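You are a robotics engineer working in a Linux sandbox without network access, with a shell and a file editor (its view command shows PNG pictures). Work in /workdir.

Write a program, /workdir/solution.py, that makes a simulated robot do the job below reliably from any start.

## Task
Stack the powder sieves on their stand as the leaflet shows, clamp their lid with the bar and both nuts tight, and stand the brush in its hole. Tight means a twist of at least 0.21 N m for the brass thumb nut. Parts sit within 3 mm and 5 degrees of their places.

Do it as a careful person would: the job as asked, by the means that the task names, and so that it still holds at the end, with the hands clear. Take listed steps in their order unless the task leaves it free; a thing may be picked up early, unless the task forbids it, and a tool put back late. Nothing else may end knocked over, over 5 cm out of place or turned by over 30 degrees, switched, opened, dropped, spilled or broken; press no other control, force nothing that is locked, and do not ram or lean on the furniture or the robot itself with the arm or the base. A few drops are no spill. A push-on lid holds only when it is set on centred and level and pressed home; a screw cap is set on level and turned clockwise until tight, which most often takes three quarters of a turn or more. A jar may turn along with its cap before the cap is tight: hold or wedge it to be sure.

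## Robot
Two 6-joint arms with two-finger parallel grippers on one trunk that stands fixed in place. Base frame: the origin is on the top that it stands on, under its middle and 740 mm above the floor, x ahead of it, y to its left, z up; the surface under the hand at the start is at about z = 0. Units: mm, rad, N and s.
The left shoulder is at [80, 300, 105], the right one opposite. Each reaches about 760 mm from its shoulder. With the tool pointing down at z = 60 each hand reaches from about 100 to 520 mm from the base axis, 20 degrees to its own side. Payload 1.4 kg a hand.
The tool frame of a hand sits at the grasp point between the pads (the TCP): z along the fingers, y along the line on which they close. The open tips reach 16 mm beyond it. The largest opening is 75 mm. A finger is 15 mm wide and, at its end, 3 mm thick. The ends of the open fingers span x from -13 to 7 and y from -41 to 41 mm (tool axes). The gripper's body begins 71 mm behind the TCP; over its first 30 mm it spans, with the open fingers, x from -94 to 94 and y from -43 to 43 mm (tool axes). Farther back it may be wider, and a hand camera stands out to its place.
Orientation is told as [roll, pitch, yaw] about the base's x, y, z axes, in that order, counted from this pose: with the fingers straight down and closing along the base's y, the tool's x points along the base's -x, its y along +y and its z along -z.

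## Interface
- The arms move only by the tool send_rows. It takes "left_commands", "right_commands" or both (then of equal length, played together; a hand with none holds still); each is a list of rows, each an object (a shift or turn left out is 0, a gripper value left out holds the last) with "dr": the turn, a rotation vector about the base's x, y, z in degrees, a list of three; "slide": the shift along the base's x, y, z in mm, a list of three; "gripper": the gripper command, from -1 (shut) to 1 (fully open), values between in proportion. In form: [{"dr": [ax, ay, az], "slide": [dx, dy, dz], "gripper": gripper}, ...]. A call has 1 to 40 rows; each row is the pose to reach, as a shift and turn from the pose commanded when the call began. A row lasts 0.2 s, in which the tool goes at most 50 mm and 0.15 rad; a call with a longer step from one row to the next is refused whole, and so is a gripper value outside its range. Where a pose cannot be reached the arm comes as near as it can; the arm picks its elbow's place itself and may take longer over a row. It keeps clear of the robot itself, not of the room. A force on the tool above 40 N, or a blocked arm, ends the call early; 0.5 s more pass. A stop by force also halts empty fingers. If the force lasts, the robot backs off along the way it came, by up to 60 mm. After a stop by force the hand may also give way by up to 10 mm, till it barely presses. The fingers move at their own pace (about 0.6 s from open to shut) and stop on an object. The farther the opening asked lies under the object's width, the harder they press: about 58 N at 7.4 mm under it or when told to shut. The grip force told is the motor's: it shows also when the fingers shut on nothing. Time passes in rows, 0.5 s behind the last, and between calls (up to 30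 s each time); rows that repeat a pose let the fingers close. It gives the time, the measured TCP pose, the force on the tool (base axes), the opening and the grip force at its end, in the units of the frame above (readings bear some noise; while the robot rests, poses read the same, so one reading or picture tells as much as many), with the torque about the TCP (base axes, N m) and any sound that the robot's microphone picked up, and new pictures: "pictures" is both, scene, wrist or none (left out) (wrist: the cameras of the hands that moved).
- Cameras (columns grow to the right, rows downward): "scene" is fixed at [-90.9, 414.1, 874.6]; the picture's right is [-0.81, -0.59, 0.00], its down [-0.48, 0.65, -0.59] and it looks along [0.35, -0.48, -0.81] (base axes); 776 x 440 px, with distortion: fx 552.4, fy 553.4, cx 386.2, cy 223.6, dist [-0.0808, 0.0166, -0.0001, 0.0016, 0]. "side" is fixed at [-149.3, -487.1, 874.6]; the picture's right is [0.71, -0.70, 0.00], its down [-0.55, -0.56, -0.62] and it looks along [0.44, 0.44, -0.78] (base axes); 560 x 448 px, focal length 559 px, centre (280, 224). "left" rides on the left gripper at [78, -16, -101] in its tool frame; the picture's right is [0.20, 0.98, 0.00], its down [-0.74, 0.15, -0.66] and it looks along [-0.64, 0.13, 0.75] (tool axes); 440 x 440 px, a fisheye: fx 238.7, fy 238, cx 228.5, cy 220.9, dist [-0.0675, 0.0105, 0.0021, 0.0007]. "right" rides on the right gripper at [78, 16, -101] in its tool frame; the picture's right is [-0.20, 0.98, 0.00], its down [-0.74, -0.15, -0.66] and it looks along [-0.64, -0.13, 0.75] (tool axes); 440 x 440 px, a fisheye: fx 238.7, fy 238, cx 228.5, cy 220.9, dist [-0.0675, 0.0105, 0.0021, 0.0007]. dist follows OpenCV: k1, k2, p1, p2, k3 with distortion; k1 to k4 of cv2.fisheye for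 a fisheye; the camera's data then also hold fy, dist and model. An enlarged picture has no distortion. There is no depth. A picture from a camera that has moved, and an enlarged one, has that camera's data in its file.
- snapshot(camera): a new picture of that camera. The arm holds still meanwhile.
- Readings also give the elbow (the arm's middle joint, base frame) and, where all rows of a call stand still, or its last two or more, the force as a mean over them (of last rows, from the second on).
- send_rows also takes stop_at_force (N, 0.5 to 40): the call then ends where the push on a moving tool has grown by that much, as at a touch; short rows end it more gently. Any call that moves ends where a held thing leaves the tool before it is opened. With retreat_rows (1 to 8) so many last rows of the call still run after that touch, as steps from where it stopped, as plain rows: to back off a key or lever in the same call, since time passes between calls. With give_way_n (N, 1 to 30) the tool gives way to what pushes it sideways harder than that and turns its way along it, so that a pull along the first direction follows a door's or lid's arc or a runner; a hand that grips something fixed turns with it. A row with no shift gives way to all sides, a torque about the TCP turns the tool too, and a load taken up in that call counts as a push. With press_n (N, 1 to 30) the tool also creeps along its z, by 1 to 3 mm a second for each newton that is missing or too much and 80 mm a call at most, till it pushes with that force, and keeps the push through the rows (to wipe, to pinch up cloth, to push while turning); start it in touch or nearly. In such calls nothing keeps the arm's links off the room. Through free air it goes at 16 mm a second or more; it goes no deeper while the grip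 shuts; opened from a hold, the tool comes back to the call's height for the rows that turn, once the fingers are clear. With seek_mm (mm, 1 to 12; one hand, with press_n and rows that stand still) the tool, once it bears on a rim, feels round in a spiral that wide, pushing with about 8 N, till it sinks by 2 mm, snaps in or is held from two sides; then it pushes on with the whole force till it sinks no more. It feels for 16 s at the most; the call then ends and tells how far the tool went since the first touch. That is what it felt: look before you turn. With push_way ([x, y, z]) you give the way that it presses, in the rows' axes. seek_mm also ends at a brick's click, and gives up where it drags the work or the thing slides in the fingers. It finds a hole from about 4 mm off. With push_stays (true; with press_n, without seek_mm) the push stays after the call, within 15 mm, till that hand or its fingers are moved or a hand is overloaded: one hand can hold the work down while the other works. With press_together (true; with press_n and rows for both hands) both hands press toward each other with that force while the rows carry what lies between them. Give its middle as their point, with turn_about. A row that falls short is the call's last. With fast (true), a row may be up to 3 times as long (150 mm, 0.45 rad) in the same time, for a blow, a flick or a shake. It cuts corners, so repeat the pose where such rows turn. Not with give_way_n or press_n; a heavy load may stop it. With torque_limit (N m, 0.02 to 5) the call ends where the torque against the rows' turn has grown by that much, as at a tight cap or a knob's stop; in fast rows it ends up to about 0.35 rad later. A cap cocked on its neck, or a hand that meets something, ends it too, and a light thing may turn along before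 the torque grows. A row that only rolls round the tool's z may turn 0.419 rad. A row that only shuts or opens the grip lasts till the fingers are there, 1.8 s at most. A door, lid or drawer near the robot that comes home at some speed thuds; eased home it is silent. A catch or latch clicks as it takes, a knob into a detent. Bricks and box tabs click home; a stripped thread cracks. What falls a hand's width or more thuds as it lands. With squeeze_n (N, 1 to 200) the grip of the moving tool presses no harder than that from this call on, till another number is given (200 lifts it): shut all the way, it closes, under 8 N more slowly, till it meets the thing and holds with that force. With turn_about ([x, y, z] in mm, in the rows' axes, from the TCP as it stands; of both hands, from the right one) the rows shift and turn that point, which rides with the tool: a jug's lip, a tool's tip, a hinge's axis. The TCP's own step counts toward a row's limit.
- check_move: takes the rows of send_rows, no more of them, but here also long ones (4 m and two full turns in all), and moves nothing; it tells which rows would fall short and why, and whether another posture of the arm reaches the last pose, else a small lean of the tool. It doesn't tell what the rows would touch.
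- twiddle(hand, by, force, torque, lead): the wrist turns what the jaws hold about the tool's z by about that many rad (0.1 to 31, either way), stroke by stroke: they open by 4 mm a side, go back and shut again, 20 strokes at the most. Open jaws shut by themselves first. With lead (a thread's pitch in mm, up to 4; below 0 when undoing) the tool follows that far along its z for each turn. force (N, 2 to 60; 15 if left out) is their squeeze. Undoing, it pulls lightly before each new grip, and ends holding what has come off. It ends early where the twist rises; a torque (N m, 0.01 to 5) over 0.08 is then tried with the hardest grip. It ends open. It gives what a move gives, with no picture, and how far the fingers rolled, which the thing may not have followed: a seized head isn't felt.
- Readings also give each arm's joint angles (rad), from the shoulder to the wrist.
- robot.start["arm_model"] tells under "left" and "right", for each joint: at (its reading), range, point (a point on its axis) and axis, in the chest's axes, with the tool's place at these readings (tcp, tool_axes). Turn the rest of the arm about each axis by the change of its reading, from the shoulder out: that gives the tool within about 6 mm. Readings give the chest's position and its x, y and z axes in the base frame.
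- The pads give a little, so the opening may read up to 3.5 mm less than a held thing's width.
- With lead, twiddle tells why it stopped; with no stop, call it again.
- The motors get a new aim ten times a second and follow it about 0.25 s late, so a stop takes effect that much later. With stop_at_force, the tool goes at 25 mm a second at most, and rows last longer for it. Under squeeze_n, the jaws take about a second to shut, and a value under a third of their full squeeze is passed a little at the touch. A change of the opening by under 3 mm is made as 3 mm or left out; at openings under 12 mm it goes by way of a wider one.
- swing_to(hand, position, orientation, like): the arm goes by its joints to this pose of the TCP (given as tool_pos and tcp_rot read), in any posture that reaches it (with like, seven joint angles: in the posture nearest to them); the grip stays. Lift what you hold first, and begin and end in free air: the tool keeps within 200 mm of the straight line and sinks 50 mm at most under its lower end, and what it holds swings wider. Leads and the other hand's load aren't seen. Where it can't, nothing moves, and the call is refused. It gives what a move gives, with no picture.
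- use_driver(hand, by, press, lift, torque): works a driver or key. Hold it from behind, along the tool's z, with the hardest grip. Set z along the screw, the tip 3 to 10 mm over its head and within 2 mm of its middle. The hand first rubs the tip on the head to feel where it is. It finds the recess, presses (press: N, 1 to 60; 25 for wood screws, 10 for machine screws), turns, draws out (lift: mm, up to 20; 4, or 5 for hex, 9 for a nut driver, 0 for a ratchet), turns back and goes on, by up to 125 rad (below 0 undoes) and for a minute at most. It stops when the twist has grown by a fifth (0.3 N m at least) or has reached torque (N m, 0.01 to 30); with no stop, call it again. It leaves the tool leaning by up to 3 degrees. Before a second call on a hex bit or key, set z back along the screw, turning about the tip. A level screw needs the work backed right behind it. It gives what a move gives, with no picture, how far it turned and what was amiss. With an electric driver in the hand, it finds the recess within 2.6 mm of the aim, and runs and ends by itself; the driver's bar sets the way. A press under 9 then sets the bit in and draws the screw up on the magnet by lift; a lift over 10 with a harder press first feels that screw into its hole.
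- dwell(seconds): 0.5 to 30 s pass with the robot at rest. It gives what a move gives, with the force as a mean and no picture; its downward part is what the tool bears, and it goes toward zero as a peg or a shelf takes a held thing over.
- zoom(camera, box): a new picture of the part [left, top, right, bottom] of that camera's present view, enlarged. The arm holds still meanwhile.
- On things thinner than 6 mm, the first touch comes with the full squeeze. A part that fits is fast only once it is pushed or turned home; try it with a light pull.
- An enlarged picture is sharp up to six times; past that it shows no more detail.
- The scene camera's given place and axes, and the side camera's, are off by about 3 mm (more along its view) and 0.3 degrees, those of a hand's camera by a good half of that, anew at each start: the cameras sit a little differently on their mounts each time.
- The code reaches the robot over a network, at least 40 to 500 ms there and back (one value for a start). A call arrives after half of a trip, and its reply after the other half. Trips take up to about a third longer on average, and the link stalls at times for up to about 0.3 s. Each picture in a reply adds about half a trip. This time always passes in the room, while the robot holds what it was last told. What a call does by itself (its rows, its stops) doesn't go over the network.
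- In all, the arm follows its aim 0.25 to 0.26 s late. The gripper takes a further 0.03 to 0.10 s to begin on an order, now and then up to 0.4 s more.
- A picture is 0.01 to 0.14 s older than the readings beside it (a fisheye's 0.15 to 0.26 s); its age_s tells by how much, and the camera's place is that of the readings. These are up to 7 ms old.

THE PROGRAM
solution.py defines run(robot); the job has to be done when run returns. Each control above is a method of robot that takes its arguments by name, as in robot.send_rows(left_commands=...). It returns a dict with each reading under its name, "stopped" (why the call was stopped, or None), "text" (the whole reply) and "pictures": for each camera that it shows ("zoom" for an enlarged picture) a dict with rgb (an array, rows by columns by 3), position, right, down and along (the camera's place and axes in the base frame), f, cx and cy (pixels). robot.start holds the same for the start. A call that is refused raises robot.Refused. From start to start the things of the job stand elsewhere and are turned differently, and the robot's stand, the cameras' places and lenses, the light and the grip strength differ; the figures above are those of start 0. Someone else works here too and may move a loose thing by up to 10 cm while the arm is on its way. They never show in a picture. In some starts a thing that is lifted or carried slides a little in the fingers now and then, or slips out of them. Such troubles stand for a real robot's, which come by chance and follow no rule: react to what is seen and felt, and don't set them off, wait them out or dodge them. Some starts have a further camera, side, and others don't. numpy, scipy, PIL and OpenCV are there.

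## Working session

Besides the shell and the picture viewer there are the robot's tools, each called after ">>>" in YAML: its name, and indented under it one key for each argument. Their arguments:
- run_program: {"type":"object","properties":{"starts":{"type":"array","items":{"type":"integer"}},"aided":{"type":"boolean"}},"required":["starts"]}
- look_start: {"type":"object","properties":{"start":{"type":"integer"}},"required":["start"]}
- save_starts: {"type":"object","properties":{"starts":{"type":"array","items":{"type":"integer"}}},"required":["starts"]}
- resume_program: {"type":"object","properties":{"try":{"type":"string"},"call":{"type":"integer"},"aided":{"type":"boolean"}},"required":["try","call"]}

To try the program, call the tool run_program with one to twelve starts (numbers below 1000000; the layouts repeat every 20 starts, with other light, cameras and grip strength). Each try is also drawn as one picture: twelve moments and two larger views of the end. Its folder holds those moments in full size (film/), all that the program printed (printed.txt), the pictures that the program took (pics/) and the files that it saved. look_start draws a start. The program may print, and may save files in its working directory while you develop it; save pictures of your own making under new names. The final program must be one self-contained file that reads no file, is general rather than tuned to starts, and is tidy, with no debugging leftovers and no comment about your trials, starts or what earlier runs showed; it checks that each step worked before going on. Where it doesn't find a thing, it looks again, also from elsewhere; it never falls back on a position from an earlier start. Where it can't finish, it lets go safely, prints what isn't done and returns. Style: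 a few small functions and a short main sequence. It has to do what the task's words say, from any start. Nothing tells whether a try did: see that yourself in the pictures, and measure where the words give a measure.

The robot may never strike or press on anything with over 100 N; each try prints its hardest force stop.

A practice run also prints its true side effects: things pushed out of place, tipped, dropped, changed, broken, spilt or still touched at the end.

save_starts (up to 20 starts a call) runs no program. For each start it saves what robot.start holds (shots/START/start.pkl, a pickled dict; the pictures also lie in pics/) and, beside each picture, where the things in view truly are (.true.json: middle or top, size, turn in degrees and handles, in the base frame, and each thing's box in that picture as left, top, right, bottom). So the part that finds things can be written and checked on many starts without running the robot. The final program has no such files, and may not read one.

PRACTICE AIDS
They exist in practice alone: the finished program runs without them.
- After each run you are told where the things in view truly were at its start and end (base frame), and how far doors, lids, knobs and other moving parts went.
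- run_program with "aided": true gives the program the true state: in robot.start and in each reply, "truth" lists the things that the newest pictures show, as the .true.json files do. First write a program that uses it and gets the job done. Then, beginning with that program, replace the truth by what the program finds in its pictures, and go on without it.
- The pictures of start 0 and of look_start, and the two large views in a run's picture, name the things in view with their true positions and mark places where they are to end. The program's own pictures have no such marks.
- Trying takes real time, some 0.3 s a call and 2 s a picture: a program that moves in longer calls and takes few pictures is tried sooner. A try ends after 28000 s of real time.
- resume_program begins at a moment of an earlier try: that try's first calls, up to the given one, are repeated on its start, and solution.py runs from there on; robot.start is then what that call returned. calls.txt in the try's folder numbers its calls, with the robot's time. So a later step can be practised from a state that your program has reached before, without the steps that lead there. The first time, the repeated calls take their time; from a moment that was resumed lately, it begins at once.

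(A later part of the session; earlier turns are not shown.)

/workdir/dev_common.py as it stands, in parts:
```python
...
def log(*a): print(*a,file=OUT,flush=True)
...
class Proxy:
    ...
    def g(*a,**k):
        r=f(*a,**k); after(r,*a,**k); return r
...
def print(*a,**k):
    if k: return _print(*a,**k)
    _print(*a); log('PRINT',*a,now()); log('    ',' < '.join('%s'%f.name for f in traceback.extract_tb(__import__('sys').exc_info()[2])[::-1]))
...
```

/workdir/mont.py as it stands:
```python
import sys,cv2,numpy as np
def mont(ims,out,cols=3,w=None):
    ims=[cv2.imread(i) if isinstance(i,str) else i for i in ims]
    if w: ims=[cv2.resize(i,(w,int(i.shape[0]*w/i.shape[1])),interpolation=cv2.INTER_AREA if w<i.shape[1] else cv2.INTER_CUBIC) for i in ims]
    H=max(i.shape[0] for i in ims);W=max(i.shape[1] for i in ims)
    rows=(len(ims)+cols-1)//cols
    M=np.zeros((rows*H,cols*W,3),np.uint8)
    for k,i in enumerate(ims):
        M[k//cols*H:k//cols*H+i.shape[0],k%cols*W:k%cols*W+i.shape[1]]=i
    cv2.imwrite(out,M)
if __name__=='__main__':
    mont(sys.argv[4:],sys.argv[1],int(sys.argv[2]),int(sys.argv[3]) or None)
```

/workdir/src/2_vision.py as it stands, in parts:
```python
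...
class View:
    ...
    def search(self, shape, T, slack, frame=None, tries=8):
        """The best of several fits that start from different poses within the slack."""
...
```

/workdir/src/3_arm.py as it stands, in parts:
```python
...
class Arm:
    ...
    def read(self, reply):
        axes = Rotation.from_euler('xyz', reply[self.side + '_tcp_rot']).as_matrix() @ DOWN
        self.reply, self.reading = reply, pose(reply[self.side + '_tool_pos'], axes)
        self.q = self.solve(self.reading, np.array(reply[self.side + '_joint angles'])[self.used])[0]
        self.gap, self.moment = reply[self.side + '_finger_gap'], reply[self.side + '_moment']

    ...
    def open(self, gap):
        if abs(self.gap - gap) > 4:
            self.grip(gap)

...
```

```bash
cd /workdir; cat > acc.py <<'E'
import sys,re,glob,numpy as np
names=['pan','white','blue','yellow','green','red','black','lid']
E={n:[] for n in names}
for path in sys.argv[1:]:
    L=open(path).read().split('\n'); row=[]
    for n in names:
        i=[k for k,l in enumerate(L) if l.startswith('DONE '+n+' ')]
        if not i: continue
        seg=L[:i[0]]
        f=[l for l in seg if l.startswith('  fused')][-1]; s=[l for l in seg if ' see ' in l][-1]; p=[l for l in seg if l.startswith(' plan')][-1]
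        num=lambda t:np.array(list(map(float,t.split())))
        fu=num(re.search(r'fused \[(.*?)\]',f).group(1)); 
        m=re.search(r'TRUE \w+ \[(.*?)\]',s)
        if not m: row.append('   ?   '); continue
        tr=num(m.group(1)); se=num(re.search(r' at \[(.*?)\]',s).group(1))
        side=re.search(r"\('(\w)",p).group(1)
        row.append('%s %2d,%2d(%4.1f,%4.1f)'%(side,tr[0],tr[1],fu[0],fu[1])); E[n].append([tr[0],tr[1]*(1 if side=='l' else -1),fu[0],fu[1]*(1 if side=='l' else -1),np.hypot(*tr[:2])])
    print(path.split('/')[1][:11].ljust(11),'|'.join(row))
np.set_printoptions(precision=2,suppress=True)
for n in names: a=np.array(E[n]); print(n.ljust(7),a.mean(0),a.std(0),a[:,4].max())
E
python3 acc.py runs/034_start*/log.txt runs/033_start*/log.txt
```

```text
034_start10 r  1, 0( 0.6,-0.2)|l  0, 0(-0.2,-0.2)|r -1,-1(-0.8,-0.8)|l  0, 1(-0.2, 0.7)|r  0, 0(-0.5,-0.3)|l  0,-2( 0.3,-1.4)|l  2,-1( 2.5,-1.6)|r  2, 3( 1.9, 2.3)
034_start13 r  0, 0( 0.5,-0.2)|r  0, 0(-0.1,-0.5)|r  0,-1( 0.0,-0.9)|l -1, 0(-0.7,-0.1)|l -1, 0( 0.2, 0.1)|l -1, 0(-0.6, 0.1)|l -1, 0( 0.3, 0.6)|r  0,-1( 0.4,-1.3)
034_start15 l  0, 0( 0.6, 0.2)|r  1, 0( 0.8, 0.3)|r  2, 0( 1.2,-0.3)|l  0, 1( 0.2, 1.1)|r  1, 0( 0.6,-0.9)|r  2,-1( 1.7,-0.7)|r  0, 0( 0.2,-1.9)|r  1, 1( 1.3, 0.8)
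034_start16 l  0, 0( 0.6, 0.3)|r  0, 0(-0.8,-0.3)|r  1, 0( 0.3,-0.6)|l  0, 1( 0.4, 0.7)|r  0, 0(-0.5, 0.2)|l -1, 0(-0.5, 0.5)|r  0,-1(-0.3,-0.8)|r -1, 0(-0.6,-0.1)
034_start18 r  0, 0(-0.0,-0.3)|l  0, 0( 0.5, 0.0)|r  0,-2( 0.0,-1.8)|l  0, 1(-0.4, 0.5)|r  0, 0(-0.4,-0.7)|l -2, 0(-0.9,-0.0)|l -1, 1( 0.5, 0.1)|r  1, 1( 0.7, 0.4)
034_start2  r  0, 0( 0.4,-0.6)|l -1, 0(-0.5, 0.4)|r  0, 0( 0.0,-0.4)|l  0, 0(-0.0, 0.1)|r  1, 0( 0.8,-0.1)|l  2, 1( 1.9, 0.3)|r  1, 1( 0.5, 0.6)|l  1,-1( 1.2,-1.0)
034_start3  l  1, 0( 0.8,-0.0)|l  0, 1(-0.1, 0.7)|r  0, 0(-0.3,-0.1)|l  0, 0( 0.2, 0.7)|r  1, 0( 0.3, 0.4)|l  0, 1(-0.1, 1.0)|l  2, 0( 1.5,-1.1)|l  2,-1( 1.6,-1.2)
034_start4  r  1, 0( 0.3, 0.0)|l  1, 0( 0.8, 0.3)|r  0,-1(-0.1,-1.0)|l  1, 1( 0.7, 0.8)|r  0,-1(-0.1,-0.8)|l  0, 0(-0.1,-0.4)|l -1, 0( 0.1, 0.4)|r -1, 1(-0.4, 0.2)
034_start5  l  0, 0( 0.5,-0.4)|l  1, 1( 1.7, 0.9)|r  1, 0( 0.6,-0.7)|l  0, 1( 0.6, 0.9)|l  0, 1( 0.4, 0.6)|l  0,-1(-0.1,-1.0)|l  1, 0( 0.8, 0.0)|l -1,-2(-0.2,-1.7)
034_start7  r  1, 0( 0.4,-0.1)|l  1,-1( 1.4,-0.1)|r  1, 0( 0.7, 0.1)|l  0, 1(-0.2, 1.3)|r  1, 0( 0.6, 0.3)|r  1, 0( 0.4,-0.1)|l  0, 0(-0.1,-0.0)|l  1,-2( 1.8,-3.8)
034_start8  r  1, 0( 0.6,-0.1)|l  0,-1(-0.1,-1.0)|r  1,-1( 0.8,-1.5)|l  0, 1( 0.4, 0.6)|l  0, 1(-0.0, 0.4)|l  0, 0( 0.3, 0.0)|l  0, 0( 0.5, 0.3)|r  0, 1(-0.7,-0.4)
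034_start9  r  0, 0( 0.0,-0.7)|r -1,-1(-1.2,-1.3)|r  0,-1( 0.3,-1.3)|l -1, 1(-0.4, 0.8)|r  0, 0(-0.2, 0.1)|l  0, 0(-0.2, 0.2)|l  1, 1( 0.7, 0.9)|l  1, 1( 1.5, 0.9)
033_start1  l  1, 0( 0.6,-0.2)|l -1, 0(-0.5, 0.1)|r  0, 1( 0.3, 0.3)|l  0, 1(-0.0, 0.6)|r  1, 0( 0.7,-0.4)|l  0,-1( 0.7,-1.4)|r -1, 2(-0.7, 2.1)|l  0,-1( 0.1,-1.6)
033_start11 l  0, 0( 0.5, 0.3)|l  0, 0( 0.7,-0.4)|r  0,-1(-0.1,-1.2)|l  2, 1( 1.8, 1.8)|r  2, 0( 1.5,-0.7)|l  1,-2( 0.6,-2.2)|l -2,-2(-1.3,-0.2)|l  0,-1(-0.4,-1.0)
033_start12 r  1, 0( 0.4,-0.3)|l  1, 0( 1.4, 0.3)|r  1,-1( 0.7,-1.5)|l  1, 0( 0.7, 0.3)|l  1,-1( 1.3,-0.7)|l  0, 0(-0.0,-0.3)|l  0, 0( 0.3, 0.2)|l  1, 1( 0.6, 0.5)
033_start14 r  1, 1( 0.2, 0.0)|r  0, 1( 0.0, 0.8)|r  0,-1(-0.4,-1.2)|l  0, 0( 0.2,-0.1)|r  0, 0( 0.1,-0.5)|l -1,-1(-0.6,-0.3)|r  0, 1(-0.1, 1.4)|r  3,-1( 2.3,-0.5)
033_start17 r  1, 0( 0.3,-0.4)|r  1, 0( 0.7,-0.0)|r  2, 0( 1.3,-0.5)|l  0, 0( 0.7, 0.2)|r  1,-1( 0.6,-1.1)|l -1, 0(-0.5, 0.1)|l -1,-1(-0.4,-1.1)|r  2, 1( 1.8, 1.6)
033_start19 r  1, 0( 0.6,-0.3)|l  1, 0( 1.1,-0.1)|r  1,-1( 0.9,-0.8)|l  0, 0(-0.1, 0.3)|l  0, 0( 0.3, 0.5)|l  0, 1( 0.0, 1.4)|l -1, 0(-0.6, 0.7)|r  1, 1( 1.0, 1.5)
033_start5  l  1, 0( 0.7,-0.0)|l  1, 0( 1.0,-0.3)|r  1,-1( 0.5,-1.2)|l  0, 0(-0.3, 0.3)|l  1, 0( 0.7, 0.1)|r  1, 1( 0.7, 0.8)|l  0,-1( 1.7,-0.3)|l  0, 0(-0.5,-0.2)
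033_start6  r  0, 0( 0.2,-0.5)|l  0,-1( 0.5,-0.6)|r  1,-1( 0.7,-0.9)|l  1, 0( 0.4, 0.1)|l  0, 0(-0.1, 0.2)|l  0, 1(-0.3, 0.9)|l -1,-1( 0.6, 0.1)|l -1,-2(-0.6,-1.6)
pan     [ 0.55 -0.05  0.44  0.2   0.57] [0.5  0.22 0.21 0.25 0.52] 1.4142135623730951
white   [ 0.25 -0.05  0.35  0.05  0.81] [0.7  0.59 0.77 0.55 0.49] 1.4142135623730951
blue    [0.55 0.6  0.33 0.81 1.17] [0.74 0.66 0.53 0.54 0.52] 2.0
yellow  [0.15 0.55 0.2  0.58 0.8 ] [0.65 0.5  0.54 0.46 0.6 ] 2.23606797749979
green   [0.45 0.15 0.32 0.29 0.74] [0.67 0.48 0.54 0.46 0.59] 2.0
red     [ 0.05 -0.15  0.13 -0.12  1.13] [0.97 0.91 0.71 0.87 0.73] 2.23606797749979
black   [-0.1  -0.35  0.34 -0.12  1.17] [1.04 0.85 0.85 0.94 0.76] 2.8284271247461903
lid     [ 0.6  -0.75  0.64 -0.76  1.64] [1.11 1.09 0.97 1.19 0.81] 3.605551275463989
```

```bash
cd /workdir; for k in 034_start7 034_start10 033_start14; do awk '/SAVED lid/{f=1} /DONE lid/{f=0} f' runs/$k/log.txt | grep -v 'learn\|view\|lost' | cut -c1-175 | tail -21; echo; done
```

```text
   see 198 r lid d [-0.3 -1.7  0.   0.1 -0.3  0.1] 0.71 at [  0.5  -1.4 185.7] t1 TRUE lid [  1.   0. 187.] t1 y-80
  fused [  1.7  -0.4 185.5  -0.1  -0.2 -60.1] TRUE lid [  1.   0. 187.] t1 y-80 F [ 1.  -1.1  0.9]
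  NOTE left ["stopped in row 7 (left hand): touch"] F [-3.   5.3 -5.6] gap 18.7 at [ -3.4   2.6 209.4] [t1005 c688 cpu151 03:48]
   see 199 l lid d [ 0.7  0.1  0.  -0.1 -0.1 -0. ] 0.61 at [  0.4  -1.2 195.7] t0 TRUE lid [  0.  -1. 196.] t0 y-80
   see 200 l stand d [-0.4 -0.   0.7 -0.1 -0.1 -0.1] 0.71 at [-0.3 -0.2  0.7] t0 TRUE stand [ 0.   0.  11.5] t0 y-90
   see 201 r stand d [ 0.1  0.  -0.1  0.  -0.1 -0. ] 0.80 at [ 0.2  0.1 -0.1] t0 TRUE stand [ 0.   0.  11.5] t0 y-90
   see 202 r lid d [-0.5 -1.3  0.3  0.  -0.3  0. ] 0.71 at [ -0.4  -1.5 195.3] t0 TRUE lid [  0.  -1. 196.] t0 y-80
  fused [  0.5  -0.8 195.1  -0.1  -0.1 -60. ] TRUE lid [  0.  -1. 196.] t0 y-80 F [ 3.3 -7.2  5.1]
   see 203 l lid d [ 0.7  0.1 -0.1  0.  -0.1 -0. ] 0.62 at [  0.3  -0.9 182.5] t0 TRUE lid [  0.   0. 184.] t0 y-80
   see 204 l stand d [ 0.1 -0.3 -0.4  0.1 -0.  -0.1] 0.70 at [ 0.1 -0.1 -0.4] t0 TRUE stand [ 0.   0.  11.5] t0 y-90
   see 205 r stand d [-0.  -0.1  0.1  0.   0.   0. ] 0.79 at [-0.  -0.1  0.1] t0 TRUE stand [ 0.   0.  11.5] t0 y-90
   see 206 r lid d [-0.2 -1.2 -0.  -0.  -0.1  0.1] 0.71 at [ -0.9  -0.9 182.9] t0 TRUE lid [ -1.   0. 184.] t0 y-80
  fused [ -0.1  -0.2 182.8  -0.2  -0.2 -59.9] TRUE lid [ -1.   0. 184.] t0 y-80 F [ 3.4 -5.3  3.2]
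  NOTE left ["stopped in row 6 (left hand): touch"] F [-3.4  5.4 -4.7] gap 18.7 at [ -2.8   4.4 208.8] [t1041 c715 cpu154 03:49]
   see 207 l lid d [ 0.4  0.1  0.1 -0.  -0.  -0. ] 0.71 at [  2.7  -4.2 173.7] t1 TRUE lid [  1.  -4. 175.] t1 y-80
   see 208 l stand d [ 0.6  0.1 -0.7 -0.  -0.2  0.1] 0.72 at [ 1.   0.  -0.7] t0 TRUE stand [ 0.   0.  11.5] t0 y-90
   see 209 r stand d [-0.  -0.1  0.2 -0.   0.1 -0. ] 0.78 at [-0.1 -0.1  0.2] t0 TRUE stand [ 0.   0.  11.5] t0 y-90
   see 210 r lid d [-0.5 -1.3 -0.5  0.2 -0.2  0.1] 0.78 at [  0.9  -4.6 173.9] t1 TRUE lid [  1.  -4. 175.] t1 y-80
  fused [  1.8  -3.8 174.   -0.4  -0.9 -60. ] TRUE lid [  1.  -4. 175.] t1 y-80 F [ 1.  -2.   2.2]
  let go [t1055 c723 cpu155 03:50]
   see 211 r lid d [ 3.1 -0.8 -1.3 -0.2 -0.  -0. ] 0.75 at [  0.9  -3.1 172.7] t0 TRUE lid [  1.  -2. 174.] t0 y-80

  fused [ -0.5  -0.6 182.1  -0.2   0.2  30. ] TRUE lid [  0.   0. 183.] t0 y-178 F [-0.2  0.5 -0.5]
  NOTE right ["stopped in row 7 (right hand): touch"] F [-3.  -5.8 -4.3] gap 18.6 at [ -2.9   0.  209. ] [t1100 c676 cpu139 03:49]
  NOTE right ["stopped in row 5 (right hand): touch"] F [-2.8 -4.6 -5.5] gap 18.6 at [ -0.7   5.1 208.8] [t1108 c678 cpu139 03:49]
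   see 215 r lid d [ 0.3 -0.   0.3  0.   0.   0. ] 0.63 at [  1.1   0.8 196.8] t0 TRUE lid [  1.   2. 198.] t0 y-178
   see 216 r stand d [ 0.4 -0.6 -0.9 -0.1  0.  -0.1] 0.74 at [ 0.4 -0.9 -0.9] t0 TRUE stand [ 0.   0.  11.5] t0 y-90
   see 217 l stand d [0.1 0.  0.2 0.1 0.  0. ] 0.79 at [0.  0.3 0.2] t0 TRUE stand [ 0.   0.  11.5] t0 y-90
   see 218 l lid d [-0.1  0.9 -1.  -0.  -0.2  0. ] 0.65 at [  0.2   2.  196.7] t0 TRUE lid [  1.   2. 198.] t0 y-178
  fused [  0.4   1.2 197.1   0.1  -0.1  30.1] TRUE lid [  1.   2. 198.] t0 y-178 F [-3.1 -4.3 -4.2]
   see 219 r lid d [ 0.2 -0.1  0.7  0.   0.   0. ] 0.63 at [  0.5   1.1 185.1] t0 TRUE lid [  1.   1. 185.] t0 y-178
   see 220 r stand d [ 0.   0.   0.5  0.   0.  -0. ] 0.76 at [0.  0.  0.5] t0 TRUE stand [ 0.   0.  11.5] t0 y-90
   see 221 l stand d [ 0.  -0.  -0.2 -0.1 -0.  -0. ] 0.80 at [ 0.  -0.2 -0.2] t0 TRUE stand [ 0.   0.  11.5] t0 y-90
   see 222 l lid d [-0.   0.8 -0.4  0.1 -0.3 -0.1] 0.64 at [  0.    1.7 184.1] t1 TRUE lid [  1.   1. 185.] t0 y-178
  fused [  0.2   1.  184.2   0.2  -0.2  30.1] TRUE lid [  1.   1. 185.] t0 y-178 F [-3.3 -6.2 -4.7]
  NOTE right ["stopped in row 6 (right hand): touch"] F [-3.5 -5.1 -5.2] gap 18.6 at [ -2.4  -1.5 209.7] [t1143 c705 cpu141 03:50]
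   see 223 r lid d [ 0.4 -0.1  0.3 -0.   0.1 -0. ] 0.71 at [  1.6   2.6 173.3] t0 TRUE lid [  2.   2. 174.] t0 y-178
   see 224 r stand d [-0.5  0.2 -0.2 -0.1  0.1 -0. ] 0.74 at [-0.7 -0.1 -0.2] t0 TRUE stand [ 0.   0.  11.5] t0 y-90
   see 225 l stand d [0.1 0.1 0.2 0.1 0.  0. ] 0.79 at [0.  0.3 0.2] t0 TRUE stand [ 0.   0.  11.5] t0 y-90
   see 226 l lid d [ 0.1  0.9 -1.1 -0.   0.  -0.1] 0.67 at [  1.7   3.1 172.5] t0 TRUE lid [  2.   3. 174.] t0 y-178
  fused [  1.9   2.3 172.8   0.2  -0.3  30.2] TRUE lid [  2.   3. 174.] t0 y-178 F [2.3 3.1 8. ]
  let go [t1159 c713 cpu142 03:51]
   see 227 l lid d [ 2.9  1.8 -1.6  0.1 -0.1 -0. ] 0.58 at [  1.6   3.  172.4] t0 TRUE lid [  2.   3. 174.] t0 y-178

   see 234 l stand d [ 0.1  0.3  0.5 -0.  -0.   0.1] 0.74 at [0.1 0.2 0.5] t0 TRUE stand [ 0.   0.  11.5] t0 y-90
   see 235 l lid d [ 0.5  0.5  1.   0.7 -0.2 -0. ] 0.56 at [  6.4   3.8 178.4] t3 TRUE lid [  6.   3. 179.] t2 y-106
  fused [  6.4   3.2 177.6   1.2  -1.8  -0.5] TRUE lid [  6.   3. 179.] t2 y-106 F [1.1 2.4 6.6]
   see 236 r lid d [-0.5  0.1 -0.3 -0.   0.   0. ] 0.63 at [ -0.7   0.  196.1] t0 TRUE lid [ -2.   1. 197.] t0 y-105
   see 237 r stand d [ 1.7 -0.4  0.6  0.2 -0.3 -0.3] 0.75 at [ 2.2 -0.1  0.6] t0 TRUE stand [ 0.   0.  11.5] t0 y-90
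   see 238 l stand d [-0.   0.1 -0.  -0.  -0.   0. ] 0.74 at [ 0.   0.1 -0. ] t0 TRUE stand [ 0.   0.  11.5] t0 y-90
   see 239 l lid d [ 0.1 -0.3  0.4  0.7 -0.2 -0.1] 0.55 at [ -1.9   0.4 195.9] t1 TRUE lid [ -2.   1. 197.] t0 y-105
  fused [ -1.9   0.7 195.7  -0.1   0.4   0.3] TRUE lid [ -2.   1. 197.] t0 y-105 F [-0.7 -0.9 -1.2]
   see 240 r lid d [ 0.  -0.  -0.3 -0.  -0.1 -0. ] 0.61 at [ -0.7   0.9 182.6] t0 TRUE lid [  1.   0. 184.] t0 y-105
   see 241 r stand d [-1.3  1.3 -0.4 -0.  -0.   0.3] 0.77 at [-1.3  1.3 -0.4] t0 TRUE stand [ 0.   0.  11.5] t0 y-90
   see 242 l stand d [-0.   0.1 -0.   0.   0.   0. ] 0.73 at [-0.1  0.2 -0. ] t0 TRUE stand [ 0.   0.  11.5] t0 y-90
   see 243 l lid d [-0.   0.2  0.3  0.7 -0.3 -0. ] 0.55 at [  0.7  -0.3 183.4] t1 TRUE lid [  1.   0. 184.] t0 y-105
  fused [  0.7  -0.5 183.2  -0.1  -0.2  -0.1] TRUE lid [  1.   0. 184.] t0 y-105 F [ 0.3 -2.8 -3.4]
  NOTE right ["stopped in row 7 (right hand): touch"] F [ 0.4 -1.1 -3.5] gap 18.5 at [ -5.2  -1.2 205.3] [t946 c799 cpu148 02:27]
   see 244 r lid d [-0.2  0.  -0.  -0.1  0.3  0. ] 0.71 at [  2.2  -0.7 173. ] t0 TRUE lid [  2.   0. 174.] t0 y-105
   see 245 r stand d [-0.1 -0.2  0.3  0.   0.1  0.1] 0.77 at [-0.2 -0.2  0.3] t0 TRUE stand [ 0.   0.  11.5] t0 y-90
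   see 246 l stand d [-0.   0.1 -0.   0.   0.   0. ] 0.73 at [-0.1  0.1 -0. ] t0 TRUE stand [ 0.   0.  11.5] t0 y-90
   see 247 l lid d [ 0.1  0.1  0.2  0.6 -0.2  0. ] 0.62 at [  2.3  -0.4 172.9] t1 TRUE lid [  2.  -1. 174.] t0 y-105
  fused [  2.3  -0.5 172.7   0.2  -0.2  -0.1] TRUE lid [  2.  -1. 174.] t0 y-105 F [1.8 2.7 3.5]
  let go [t959 c807 cpu149 02:27]
   see 248 l lid d [ 2.7 -0.5 -1.2  0.7 -0.1  0. ] 0.55 at [  2.7  -0.5 172.8] t1 TRUE lid [  3.  -1. 174.] t0 y-105
```

```bash
cd /workdir; grep -h -B3 -A1 'PRINT' runs/034_start{3,18,4}/log.txt | cut -c1-170; grep -h -B3 -A1 'PRINT black\|PRINT lid' runs/033_start{14,11,6}/log.txt | cut -c1-170; d=runs/034_start2; python3 mont.py /tmp/m.png 4 390 $d/o211_*.jpg $d/o220_*.jpg $d/o223_*.jpg $d/o224_*.jpg $d/o225_*.jpg $d/o227_*.jpg $d/o229_*.jpg $d/o234_*.jpg; cat src/2_vision.py
```

```text
  lost []
 plan pan [-124.6  -14.3   -2.5] t0 route ('left', (0, 0, 26), 35, -60, 2, 14, (0, 3, 11)) [t123 c78 cpu39 03:30]
   see 42 l sieve d [-6.9 -5.4 -3.1 -1.2 -2.  -0. ] 0.14 at [-132.7  -11.    -5.6] t2 TRUE pan [-192.  -42.    0.] t0 y164
PRINT pan: a part is not where it was expected [t140 c86 cpu44 03:30]
     see < close_in < take < install < persist
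--
SAVED lid [t666 c534 cpu117 03:43]
 plan lid [ -31.  -287.    11.2] t1 route ('right', (0, 0, 21), 30, 90, 2, 20, (59, 2, 15)) [t666 c535 cpu119 03:43]
   see 170 r lid d [ 2.  -4.2 -1.2  1.5  0.7  0. ] 0.10 at [ -26.8 -285.1   10. ] t2 TRUE lid [  35. -274.   12.] t0 y-127
PRINT lid: a part is not where it was expected [t675 c541 cpu119 03:43]
     see < close_in < take < install < persist
--
   see 239 l stand d [-0.8 -3.1 -1.1  0.   0.2  0.1] 0.74 at [-1.3 -3.  -1.1] t0 TRUE stand [ 0.   0.  11.5] t0 y-90
   see 240 r stand d [-0.4 -0.2 -0.8 -0.   0.   0. ] 0.79 at [-0.4 -0.3 -0.8] t0 TRUE stand [ 0.   0.  11.5] t0 y-90
   see 241 r nut d [-2.  -2.5 -2.  -0.5 -0.4  0.1] 0.29 at [ -3.4 -51.4 232. ] t0 TRUE nut [  2. -61. 230.] t0 y-151
PRINT right nut: a part is not where it was expected [t957 c798 cpu153 03:49]
     see < cross_check < g < line_up < put < install < persist
--
   see 52 r sieve d [-0.5 -0.3  0.2  0.   0.1 -0. ] 0.77 at [ -97.5 -248.8    9.4] t26 TRUE pan [-100. -248.    9.] t26 y68
   grip 4.9 50.2 F [1.9 1.3 7.6]
  NOTE right ['stopped in row 7 (right hand): the held thing left the tool; cp is now the measured one'] F [ 1.   1.3 -0.4] gap 0.0 at [-131.7 -221.8   80.5] [t173 c106 c
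PRINT pan: stopped in row 7 (right hand): the held thing left the tool; the commanded pose is now the measured one [t173 c106 cpu54 03:32]
     command < command < follow < back_out < take < install < persist
SAVED black [t740 c613 cpu121 02:22]
 plan black [118.4 -14.1  10.7] t1 route ('right', (0, 0, 26), 20, 59, 2, 16, (45, 2, 11)) [t740 c614 cpu122 02:22]
   see 194 r sieve d [ 0.1 -2.8  4.8  0.   0.5 -0. ] 0.10 at [120.9 -15.4  15.5] t1 TRUE black [166. -50.  12.] t0 y153
PRINT black: a part is not where it was expected [t750 c621 cpu123 02:22]
     see < close_in < take < install < persist
--
SAVED lid [t760 c592 cpu90 02:22]
 plan lid [-4.9  4.8 32.8] t4 route None [t760 c592 cpu92 02:22]
 plan lid [-4.9  4.8 32.8] t4 relay None [t760 c592 cpu94 02:22]
PRINT lid: it cannot be taken where it lies [t760 c592 cpu94 02:22]
     install < persist
--
   see 184 l lid d [-0.8 -1.   0.6 -0.2 -0.1  0. ] 0.73 at [ -80.9 -159.9   17.2] t1 TRUE lid [ -79. -158.   12.] t0 y-20
   grip 18.6 55.8 F [0.3 0.6 0.1]
  NOTE left ['stopped in row 7 (left hand): the held thing left the tool; cp is now the measured one'] F [-0.4  0.1 -2.7] gap 0.0 at [ -83.6 -157.    92.4] [t814 c577 cpu
PRINT lid: stopped in row 7 (left hand): the held thing left the tool; the commanded pose is now the measured one [t814 c577 cpu103 02:23]
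     command < command < follow < back_out < take < install < persist

# ---------------------------------------------------------------- seeing

class View:
    """A hand camera's picture together with the camera's pose."""

    def __init__(self, picture, camera):
        self.lens, self.camera, self.eye = picture, camera, camera[:3, 3]
        self.image = cv2.GaussianBlur(picture['rgb'].astype(np.float32), (0, 0), 0.7)
        self.directions, self.depth = None, np.pad(np.full(np.subtract(self.image.shape[:2], 8), 1e4, np.float32), 4)
        if picture.get('model') == 'fisheye':
            rows, columns = np.indices(self.depth.shape)
            self.depth[np.hypot(columns - picture['cx'], rows - picture['cy']) > picture['f'] * 0.98] = 0

    def without(self, *clouds):
        """Leave out what lies behind these clouds of points."""
        for cloud in clouds:
            hull = cv2.convexHull(np.int32(np.clip(self.project(cloud), -3e4, 3e4)))
            cover = cv2.fillConvexPoly(np.full_like(self.depth, 1e4), hull, norm(cloud - self.eye, axis=1).min())
            self.depth = np.minimum(self.depth, cover)
        return self

    def project(self, points):
        x, y, z = np.moveaxis((np.asarray(points, float) - self.eye) @ self.camera[:3, :3], -1, 0)
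        if self.lens.get('model') == 'fisheye':
            r = np.maximum(np.hypot(x, y), 1e-9)
            angle = np.arctan2(r, z)
            gain = angle * np.polyval([*self.lens['dist'][::-1], 1], angle ** 2) / r
        else:
            gain = 1 / np.maximum(z, 1e-3)
        return np.stack([self.lens['cx'] + self.lens['f'] * gain * x,
                         self.lens['cy'] + self.lens.get('fy', self.lens['f']) * gain * y], -1) - 0.5

    def shows(self, points):
        pixels = np.clip(self.project(points).round(), 0, np.subtract(self.depth.shape[::-1], 1)).astype(int)
        return self.depth[pixels[..., 1], pixels[..., 0]] > norm(points - self.eye, axis=-1)

    def sample(self, pixels, image=None):
        return cv2.remap(self.image if image is None else image, np.float32(pixels), None, cv2.INTER_LINEAR,
                         borderMode=cv2.BORDER_REPLICATE)

    def outline(self, shape, T):
        """The shape's visible edge points, with their pixels, normals and weights in the picture."""
        points, ways = shape.edges(apply(inv(T), self.eye))
        points, ways = apply(T, points), ways @ T[:3, :3].T
        pixels = self.project(points)
        seen, along = self.shows(points), unit(self.project(points + 0.2 * ways) - pixels)
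        weights = norm(np.cross(ways, unit(points - self.eye)), axis=1)[seen]
        return points[seen], pixels[seen], along[seen, ::-1] * (1, -1), weights / max(weights.sum(), 1)

    def edges_near(self, pixels, normals, reach):
        """Offsets and strengths of the picture's edges along each normal."""
        steps = np.arange(-reach - 2, reach + 3)
        track = pixels[:, None] + steps[:, None] * normals[:, None]
        aside = 1.5 * normals[:, None, ::-1] * (1, -1)
        left, right = self.sample(track + aside), self.sample(track - aside)
        colour = (left + right + self.sample(track)) / 3
        slope = norm(colour[:, 2:] - colour[:, :-2], axis=2) / 2
        before, here, after = slope[:, :-2], slope[:, 1:-1], slope[:, 2:]
        straight = norm(left - right, axis=2)[:, 2:-2] < 1.5 * here
        peak = (here >= before) & (here > after) & (here > 1.2) & straight
        offsets = steps[2:-2] + peak * 0.5 * (before - after) / np.minimum(before - 2 * here + after, -1e-9)
        return offsets, peak * here / (here + 1 + 0.015 * colour[:, 2:-2].mean(2))

    def fit(self, shape, T, slack, frame=None, start=None, reaches=(12, 8, 5, 3, 2, 2)):
        """Move the shape onto the picture's edges; gives its pose and the share of its outline that is found.

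        The slack tells how far it is likely to be shifted along, and turned about, the axes of the frame.
        """
        frame, prior = T if frame is None else frame, np.array(slack, float) ** -2
        rest = inv(frame) @ T
        x = np.zeros(6) if start is None else difference(inv(frame) @ start @ inv(rest), pose())
        for reach in reaches:
            points, pixels, normals, weights = self.outline(shape, frame @ moved(x) @ rest)
            if len(points) < 20:
                return T, 0.0
            offsets, strengths = self.edges_near(pixels, normals, reach)
            shift = np.stack([((self.project(points + 0.1 * a) - pixels) * normals).sum(1) * 10
                              for a in frame[:3, :3].T], 1)
            J, step = np.c_[shift, np.cross(apply(inv(frame), points) - x[:3], shift)], np.zeros(6)
            rows = np.arange(len(points))
            for width in reach * np.array([0.6, 0.45, 0.35, 0.3]):
                match = strengths * np.exp(-0.5 * ((offsets - (J @ step)[:, None]) / width) ** 2)
                best = match.argmax(1)
                weighed = 60 * J.T * weights * match[rows, best] / width ** 2
                step = np.linalg.solve(weighed @ J + np.diag(prior), weighed @ offsets[rows, best] - prior * x)
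            x = x + step
        found = (strengths * np.exp(-0.5 * (offsets - (J @ step)[:, None]) ** 2)).max(1) @ weights
        return frame @ moved(x) @ rest, found - 0.004 * prior @ x ** 2

    def edge_field(self):
        """The edges' doubled direction at each pixel, of length 1 where they are clear."""
        if self.directions is None:
            field = ((cv2.Sobel(self.image, -1, 1, 0) + 1j * cv2.Sobel(self.image, -1, 0, 1)) ** 2).sum(2)
            field *= (self.depth > 90) / (abs(field) + (8 + 0.12 * self.image.mean(2)) ** 2)
            self.directions = cv2.GaussianBlur(np.float32(np.dstack([field.real, field.imag])), (0, 0), 1.5)
        return self.directions

    def scan(self, shape, poses):
        """How well the worst half of the shape's outline matches the picture at each of these poses."""
        eyes = unit(np.einsum('nij,ni->nj', poses[:, :3, :3], self.eye - poses[:, :3, 3]))
        aspects, members = np.unique(np.round(4 * eyes) @ (1, 16, 256), return_index=True, return_inverse=True)[1:]
        scores = np.zeros(len(poses))
        for i, first in enumerate(aspects):
            points, ways = shape.edges(300 * eyes[first])
            T, every = poses[members == i], 1 + len(points) // 50
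            pixels, ahead = (self.project(p[::every] @ np.swapaxes(T[:, :3, :3], 1, 2) + T[:, None, :3, 3])
                             for p in (points, points + ways))
            match = (self.sample(pixels, self.edge_field()) @ (1, -1j) * (unit(ahead - pixels) @ (1j, -1)) ** 2).real
            halves = (points - points.mean(0))[::every] @ np.transpose([X, -X, Y, -Y]) > 0
            scores[members == i] = (match @ halves / np.maximum(halves.sum(0), 1)).min(1)
        return scores

    def slide(self, shape, T, reach):
        """Swing the shape about the eye, by so many millimetres at most, to where its outline matches best."""
        points, pixels, normals, weights = self.outline(shape, T)
        if len(points) < 20:
            return T
        middle = points.mean(0)
        reach = min(80, int(reach * self.lens['f'] / norm(middle - self.eye)))
        field = np.pad(self.edge_field(), ((reach, reach), (reach, reach), (0, 0)))
        doubled = np.float32(np.c_[normals[:, 0] ** 2 - normals[:, 1] ** 2, 2 * normals.prod(1)] * weights[:, None])
        every = 1 + len(points) // 150
        score = sum(field[y:y + 2 * reach + 1, x:x + 2 * reach + 1] @ way
                    for (x, y), way in zip(pixels[::every].round().astype(int), doubled[::every]))
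        shift = np.array(np.unravel_index(score.argmax(), score.shape))[::-1] - reach
        across = np.linalg.svd([middle - self.eye])[2][1:]
        aside = np.linalg.solve((self.project(middle + across) - self.project(middle)).T, shift) @ across
        swing = rot(np.cross(unit(middle - self.eye), aside) / norm(middle - self.eye))
        return pose(self.eye - swing @ self.eye, swing) @ T

    def search(self, shape, T, slack, frame=None, tries=8):
        """The best of several fits that start from different poses within the slack."""
        frame = T if frame is None else frame
        best = self.fit(shape, T, slack, frame)
        for x in np.vstack([np.zeros(6), CHANCE.normal(0, 0.8, (tries, 6)) * slack]):
            start = self.slide(shape, frame @ moved(x) @ inv(frame) @ T, 2 * max(slack))
            best = max(best, self.fit(shape, T, slack, frame, start), key=lambda found: found[1])
            if best[1] > 0.75:
                break
        return best

    def tint(self, part, T, white):
        """The colour of the part's patch against the given white."""
        x, y, _ = apply(inv(T), self.eye)
        pixels = self.project(apply(T @ turn(Z, np.degrees(np.arctan2(y, x))), part.patch))
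        return np.percentile(self.sample(pixels[None])[0], 35, axis=0) / white

    def mesh(self, T):
        """How patterned the floor of a sieve at T is: above 0 for a mesh, below 0 for sheet metal."""
        eye, floor = apply(inv(T), self.eye), np.vstack([ring(r, 7) for r in (5, 12, 19)])
        floor = apply(T, floor[norm((floor + (eye - floor) * 19 / (eye[2] - 7))[:, :2], axis=1) < 22])
        if len(floor) < 20 or self.shows(floor).mean() < 0.7:
            return 0
        grey, scale = np.float32(self.lens['rgb'].mean(2)), self.lens['f'] / norm(eye)
        fine, coarse = (cv2.GaussianBlur(grey, (0, 0), size * scale) for size in (0.1, 0.7))
        grain = cv2.GaussianBlur(abs(fine - coarse) / (coarse + 10), (0, 0), scale)
        return np.log(np.median(self.sample(self.project(floor)[None], grain)) / 0.022 + 0.01)
```

View /tmp/m.png

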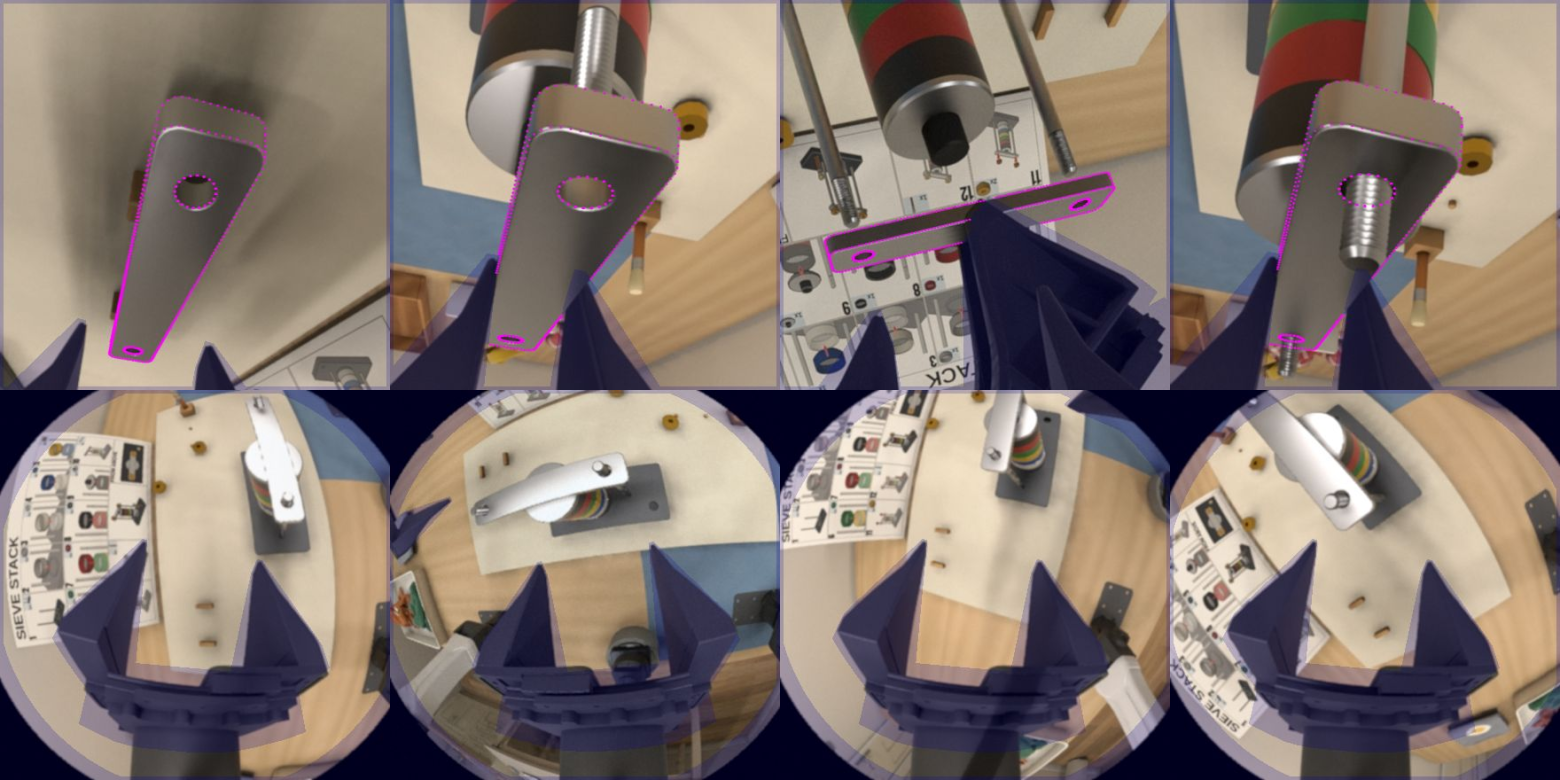

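```bash
cd /workdir; python3 - <<'E'
import re,glob,numpy as np,collections
D=collections.defaultdict(list)
for path in glob.glob('runs/03[34]_start*/log.txt'):
    holder=None; phase='survey'
    for l in open(path):
        m=re.search(r"^ plan .*\('(\w)",l)
        if m: holder=m.group(1); phase='pick'
        if l.startswith('   grip'): phase='held'
        if l.startswith('  let go'): phase='after'
        if l.startswith(' view'): phase='survey'
        if l.startswith('SAVED tight'): phase='tight'
        m=re.match(r'\s+see \d+ (\w) (\w+) d \[.*?\] (\S+) at \[(.*?)\] t\d+ ?(?:TRUE \w+ \[(.*?)\])?',l)
        if m and m.group(5):
            at,tr=(np.array(list(map(float,g.split()))) for g in m.group(4,5))
            if m.group(2)=='stand': tr=tr*(1,1,0)
            ok=np.linalg.norm(at-tr)<(12 if phase in('survey','pick') else 6)
            low=phase=='held' and m.group(2)=='bar' and 195<tr[2]<205
            D[m.group(2),phase+('-on' if low else ''),'' if phase in('survey','tight') else 'own' if m.group(1)==holder else 'other',ok].append(float(m.group(3)))
for k in sorted(D): v=np.array(D[k]); print(k,len(v),np.percentile(v,[0,5,50,95,100]).round(2))
E
awk '/SAVED right_nut/{f=1} /DONE right nut/{f=0} f' runs/034_start18/log.txt | cut -c1-170 | head -40
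```

```text
('bar', 'after', 'other', np.True_) 19 [0.61 0.61 0.67 0.72 0.72]
('bar', 'held', 'other', np.True_) 40 [0.7  0.72 0.79 0.85 0.86]
('bar', 'held', 'own', np.False_) 2 [0.67 0.68 0.73 0.77 0.78]
('bar', 'held', 'own', np.True_) 96 [0.6  0.66 0.71 0.76 0.78]
('bar', 'held-on', 'other', np.True_) 19 [0.59 0.6  0.65 0.69 0.7 ]
('bar', 'held-on', 'own', np.True_) 20 [0.46 0.47 0.54 0.59 0.6 ]
('bar', 'pick', 'own', np.True_) 22 [0.64 0.68 0.74 0.81 0.82]
('bar', 'survey', '', np.False_) 25 [0.27 0.34 0.42 0.5  0.53]
('bar', 'survey', '', np.True_) 20 [0.73 0.74 0.84 0.87 0.88]
('brush', 'after', 'other', np.False_) 4 [0.65 0.66 0.72 0.73 0.73]
('brush', 'after', 'other', np.True_) 14 [0.64 0.65 0.71 0.72 0.73]
('brush', 'held', 'other', np.False_) 27 [0.61 0.62 0.7  0.74 0.76]
('brush', 'held', 'other', np.True_) 29 [0.56 0.59 0.67 0.73 0.73]
('brush', 'held', 'own', np.False_) 35 [0.54 0.57 0.64 0.71 0.73]
('brush', 'held', 'own', np.True_) 57 [0.53 0.55 0.65 0.72 0.75]
('brush', 'pick', 'own', np.True_) 36 [0.66 0.68 0.72 0.76 0.77]
('brush', 'survey', '', np.False_) 38 [0.19 0.22 0.34 0.45 0.5 ]
('brush', 'survey', '', np.True_) 21 [0.53 0.54 0.58 0.71 0.73]
('lid', 'after', 'other', np.True_) 20 [0.55 0.58 0.68 0.75 0.75]
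('lid', 'held', 'other', np.True_) 72 [0.55 0.57 0.67 0.78 0.78]
('lid', 'held', 'own', np.False_) 5 [0.6  0.61 0.65 0.7  0.71]
('lid', 'held', 'own', np.True_) 110 [0.59 0.6  0.66 0.72 0.79]
('lid', 'pick', 'other', np.True_) 2 [0.78 0.78 0.8  0.83 0.83]
('lid', 'pick', 'own', np.False_) 1 [0.1 0.1 0.1 0.1 0.1]
('lid', 'pick', 'own', np.True_) 50 [0.61 0.64 0.74 0.79 0.8 ]
('lid', 'survey', '', np.False_) 44 [0.18 0.24 0.36 0.45 0.54]
('lid', 'survey', '', np.True_) 32 [0.22 0.29 0.7  0.8  0.81]
('nut', 'after', 'other', np.True_) 38 [0.7  0.72 0.78 0.82 0.85]
('nut', 'held', 'other', np.False_) 3 [0.29 0.33 0.65 0.65 0.65]
('nut', 'held', 'other', np.True_) 176 [0.48 0.63 0.7  0.78 0.81]
('nut', 'held', 'own', np.False_) 5 [0.71 0.72 0.76 0.78 0.78]
('nut', 'held', 'own', np.True_) 258 [0.49 0.68 0.78 0.83 0.85]
('nut', 'pick', 'own', np.True_) 71 [0.71 0.72 0.79 0.83 0.84]
('nut', 'survey', '', np.False_) 5 [0.17 0.17 0.21 0.35 0.38]
('nut', 'survey', '', np.True_) 423 [0.17 0.64 0.72 0.79 0.85]
('nut', 'tight', '', np.False_) 1 [0.15 0.15 0.15 0.15 0.15]
('nut', 'tight', '', np.True_) 273 [0.2  0.65 0.71 0.79 0.82]
('sieve', 'after', 'other', np.True_) 140 [0.59 0.64 0.73 0.85 0.89]
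('sieve', 'held', 'other', np.True_) 444 [0.53 0.65 0.75 0.82 0.88]
('sieve', 'held', 'own', np.False_) 31 [0.65 0.7  0.79 0.84 0.84]
('sieve', 'held', 'own', np.True_) 699 [0.61 0.72 0.81 0.88 0.92]
('sieve', 'pick', 'other', np.True_) 2 [0.82 0.82 0.83 0.84 0.84]
('sieve', 'pick', 'own', np.False_) 2 [0.1  0.1  0.12 0.14 0.14]
('sieve', 'pick', 'own', np.True_) 307 [0.69 0.73 0.8  0.87 0.9 ]
('sieve', 'survey', '', np.False_) 36 [0.23 0.24 0.38 0.48 0.59]
('sieve', 'survey', '', np.True_) 155 [0.3  0.55 0.79 0.88 0.89]
('stand', 'held', 'other', np.False_) 22 [0.69 0.73 0.76 0.84 0.84]
('stand', 'held', 'other', np.True_) 961 [0.6  0.7  0.78 0.84 0.88]
('stand', 'held', 'own', np.False_) 31 [0.66 0.68 0.77 0.84 0.86]
('stand', 'held', 'own', np.True_) 952 [0.61 0.69 0.77 0.85 0.91]
('stand', 'survey', '', np.False_) 45 [0.66 0.68 0.73 0.78 0.79]
('stand', 'survey', '', np.True_) 187 [0.54 0.63 0.71 0.83 0.89]
SAVED right_nut [t914 c755 cpu149 03:49]
 plan right nut [211.7 -15.5  11.7] t0 route ('left', (0, 0, 13), 35, -65, 2, 12, (-75, 2, 21)) [t914 c756 cpu150 03:49]
   see 232 l nut d [-1.2  1.9 -0.5  0.4  0.2  1.1] 0.80 at [212.9 -13.6  11.2] t0 TRUE nut [213. -15.  12.] t0 y-141
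   see 233 l nut d [-0.1  0.3  0.5 -0.  -0.2 -0.1] 0.80 at [213.1 -13.4  11.7] t0 TRUE nut [213. -15.  12.] t0 y-141
   grip 25.5 56.2 F [-7.1  2.5  0.8]
   see 234 l nut d [-0.8  0.2 -0.6 -0.1 -0.1 13.1] 0.78 at [212.7 -12.7  53.1] t0 TRUE nut [213. -15.  52.] t0 y-128
  watch from [-190.3 -118.    85.3] [t946 c782 cpu151 03:49]
   see 235 l nut d [-0.   0.1  0.   0.1 -0.1  0.2] 0.77 at [  1.4 -56.3 253.4] t0 TRUE nut [  1. -57. 253.] t0 y-150
   see 236 l stand d [ 1.  -4.8 -3.2  0.   0.6 -0.1] 0.72 at [-0.3 -4.7 -3.2] t1 TRUE stand [ 0.   0.  11.5] t0 y-90
  learn left [-2.7  4.9  3.3] off [ 0.4 -0.1  0.3 -0.5  2.2 -1.5] [-3.2 -3.1  0.6]
   see 237 r stand d [ 0.9 -1.2 -1.  -0.1 -0.4 -0. ] 0.79 at [ 1.6 -1.4 -1. ] t0 TRUE stand [ 0.   0.  11.5] t0 y-90
  learn right [0.1 0.8 1.2] off [-0.8  0.6 -0.2 -5.6 -1.4 -3.5] [-27.3   1.4   2.3]
   see 238 l nut d [ 0.2 -0.1 -0.1  0.   0.  -0.7] 0.78 at [ -0.8 -55.9 232.9] t0 TRUE nut [  2. -61. 230.] t0 y-151
   see 239 l stand d [-0.8 -3.1 -1.1  0.   0.2  0.1] 0.74 at [-1.3 -3.  -1.1] t0 TRUE stand [ 0.   0.  11.5] t0 y-90
   see 240 r stand d [-0.4 -0.2 -0.8 -0.   0.   0. ] 0.79 at [-0.4 -0.3 -0.8] t0 TRUE stand [ 0.   0.  11.5] t0 y-90
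   see 241 r nut d [-2.  -2.5 -2.  -0.5 -0.4  0.1] 0.29 at [ -3.4 -51.4 232. ] t0 TRUE nut [  2. -61. 230.] t0 y-151
PRINT right nut: a part is not where it was expected [t957 c798 cpu153 03:49]
     see < cross_check < g < line_up < put < install < persist
 plan right nut [116.8 -38.1  12. ] t0 route ('left', (0, 0, 13), 35, -89, 2, 13, (-75, 2, 21)) [t963 c803 cpu154 03:50]
   see 242 l nut d [ 0.  -0.  -0.   0.1  0.  -0.6] 0.83 at [117.9 -36.8  58. ] t0 TRUE nut [118. -38.  59.] t0 y-150
  NOTE left ["stopped in row 17 (left hand): touch"] F [-2.2  2.1  0.1] gap 25.5 at [115.6 -33.1  33.9] [t972 c808 cpu155 03:50]
  let go [t976 c810 cpu155 03:50]
 view 243 left [-68.9  20.3 266.2] [t987 c818 cpu155 03:50]
   see 244 l stand d [-0.5  0.6  1.1  0.1  0.1 -0.1] 0.82 at [-0.2  1.1  0.6] t0 TRUE stand [ 0.   0.  11.5] t0 y-90
  stand [0. 0. 0. 0. 0. 0.] [t987 c819 cpu155 03:50]
 plan right nut [115.9 -38.2  11.9] t0 route ('left', (0, 0, 13), 35, 29, 2, 13, (-75, 2, 21)) [t992 c823 cpu157 03:50]
   see 245 l nut d [ 0.7  1.2  0.7 -0.  -0.4 14.4] 0.82 at [115.9 -36.8  12.6] t0 TRUE nut [117. -38.  12.] t0 y-150
   see 246 l nut d [-0.5 -0.1  0.3 -0.1  0.  -0.6] 0.82 at [115.7 -37.2  13. ] t0 TRUE nut [117. -38.  12.] t0 y-150
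   grip 26.9 56.0 F [-3.7  3.4  0.9]
   see 247 l nut d [ 0.1  0.2 -0.5 -0.1  0.  14.9] 0.80 at [115.  -37.4  54.6] t0 TRUE nut [117. -38.  53.] t0 y-150
  watch from [-206.5 -144.6  108.6] [t1037 c857 cpu160 03:51]
   see 248 l nut d [-0.1  0.   0.   0.1 -0.   0.2] 0.76 at [  0.4 -52.8 254.4] t1 TRUE nut [ -1. -54. 254.] t1 y90
   see 249 l stand d [ 1.  -2.1 -1.9 -0.2  0.5  0.2] 0.71 at [-0.1 -2.6 -1.9] t1 TRUE stand [ 0.   0.  11.5] t0 y-90
  learn left [-2.5  1.6  1.7] off [ 0.4 -0.1  0.3 -0.5  2.3 -1.4] [-3.1 -3.   0.5]
   see 250 r stand d [ 2.1 -0.5 -0.4 -0.2 -0.4  0.1] 0.80 at [ 2.9 -0.9 -0.4] t0 TRUE stand [ 0.   0.  11.5] t0 y-90
  learn right [-1.1  0.   0.6] off [-0.8  0.6 -0.2 -5.6 -1.4 -3.5] [-27.3   1.3   2.2]
   see 251 l nut d [ 0.2 -0.1 -0.1 -0.   0.  -0.2] 0.76 at [ -0.  -55.  232.5] t0 TRUE nut [  2. -58. 230.] t0 y90
   see 252 l stand d [-0.7 -4.   3.8  0.  -0.4 -0.2] 0.75 at [ 0.1 -3.9  3.8] t0 TRUE stand [ 0.   0.  11.5] t0 y-90
   see 253 r stand d [ 0.3  0.   0.4  0.1 -0.  -0. ] 0.80 at [0.3 0.1 0.4] t0 TRUE stand [ 0.   0.  11.5] t0 y-90
   see 254 r nut d [ 7.1 -2.4  1.  -0.5  0.  -0.4] 0.67 at [  1.1 -58.4 229.7] t1 TRUE nut [  2. -58. 230.] t0 y90
```

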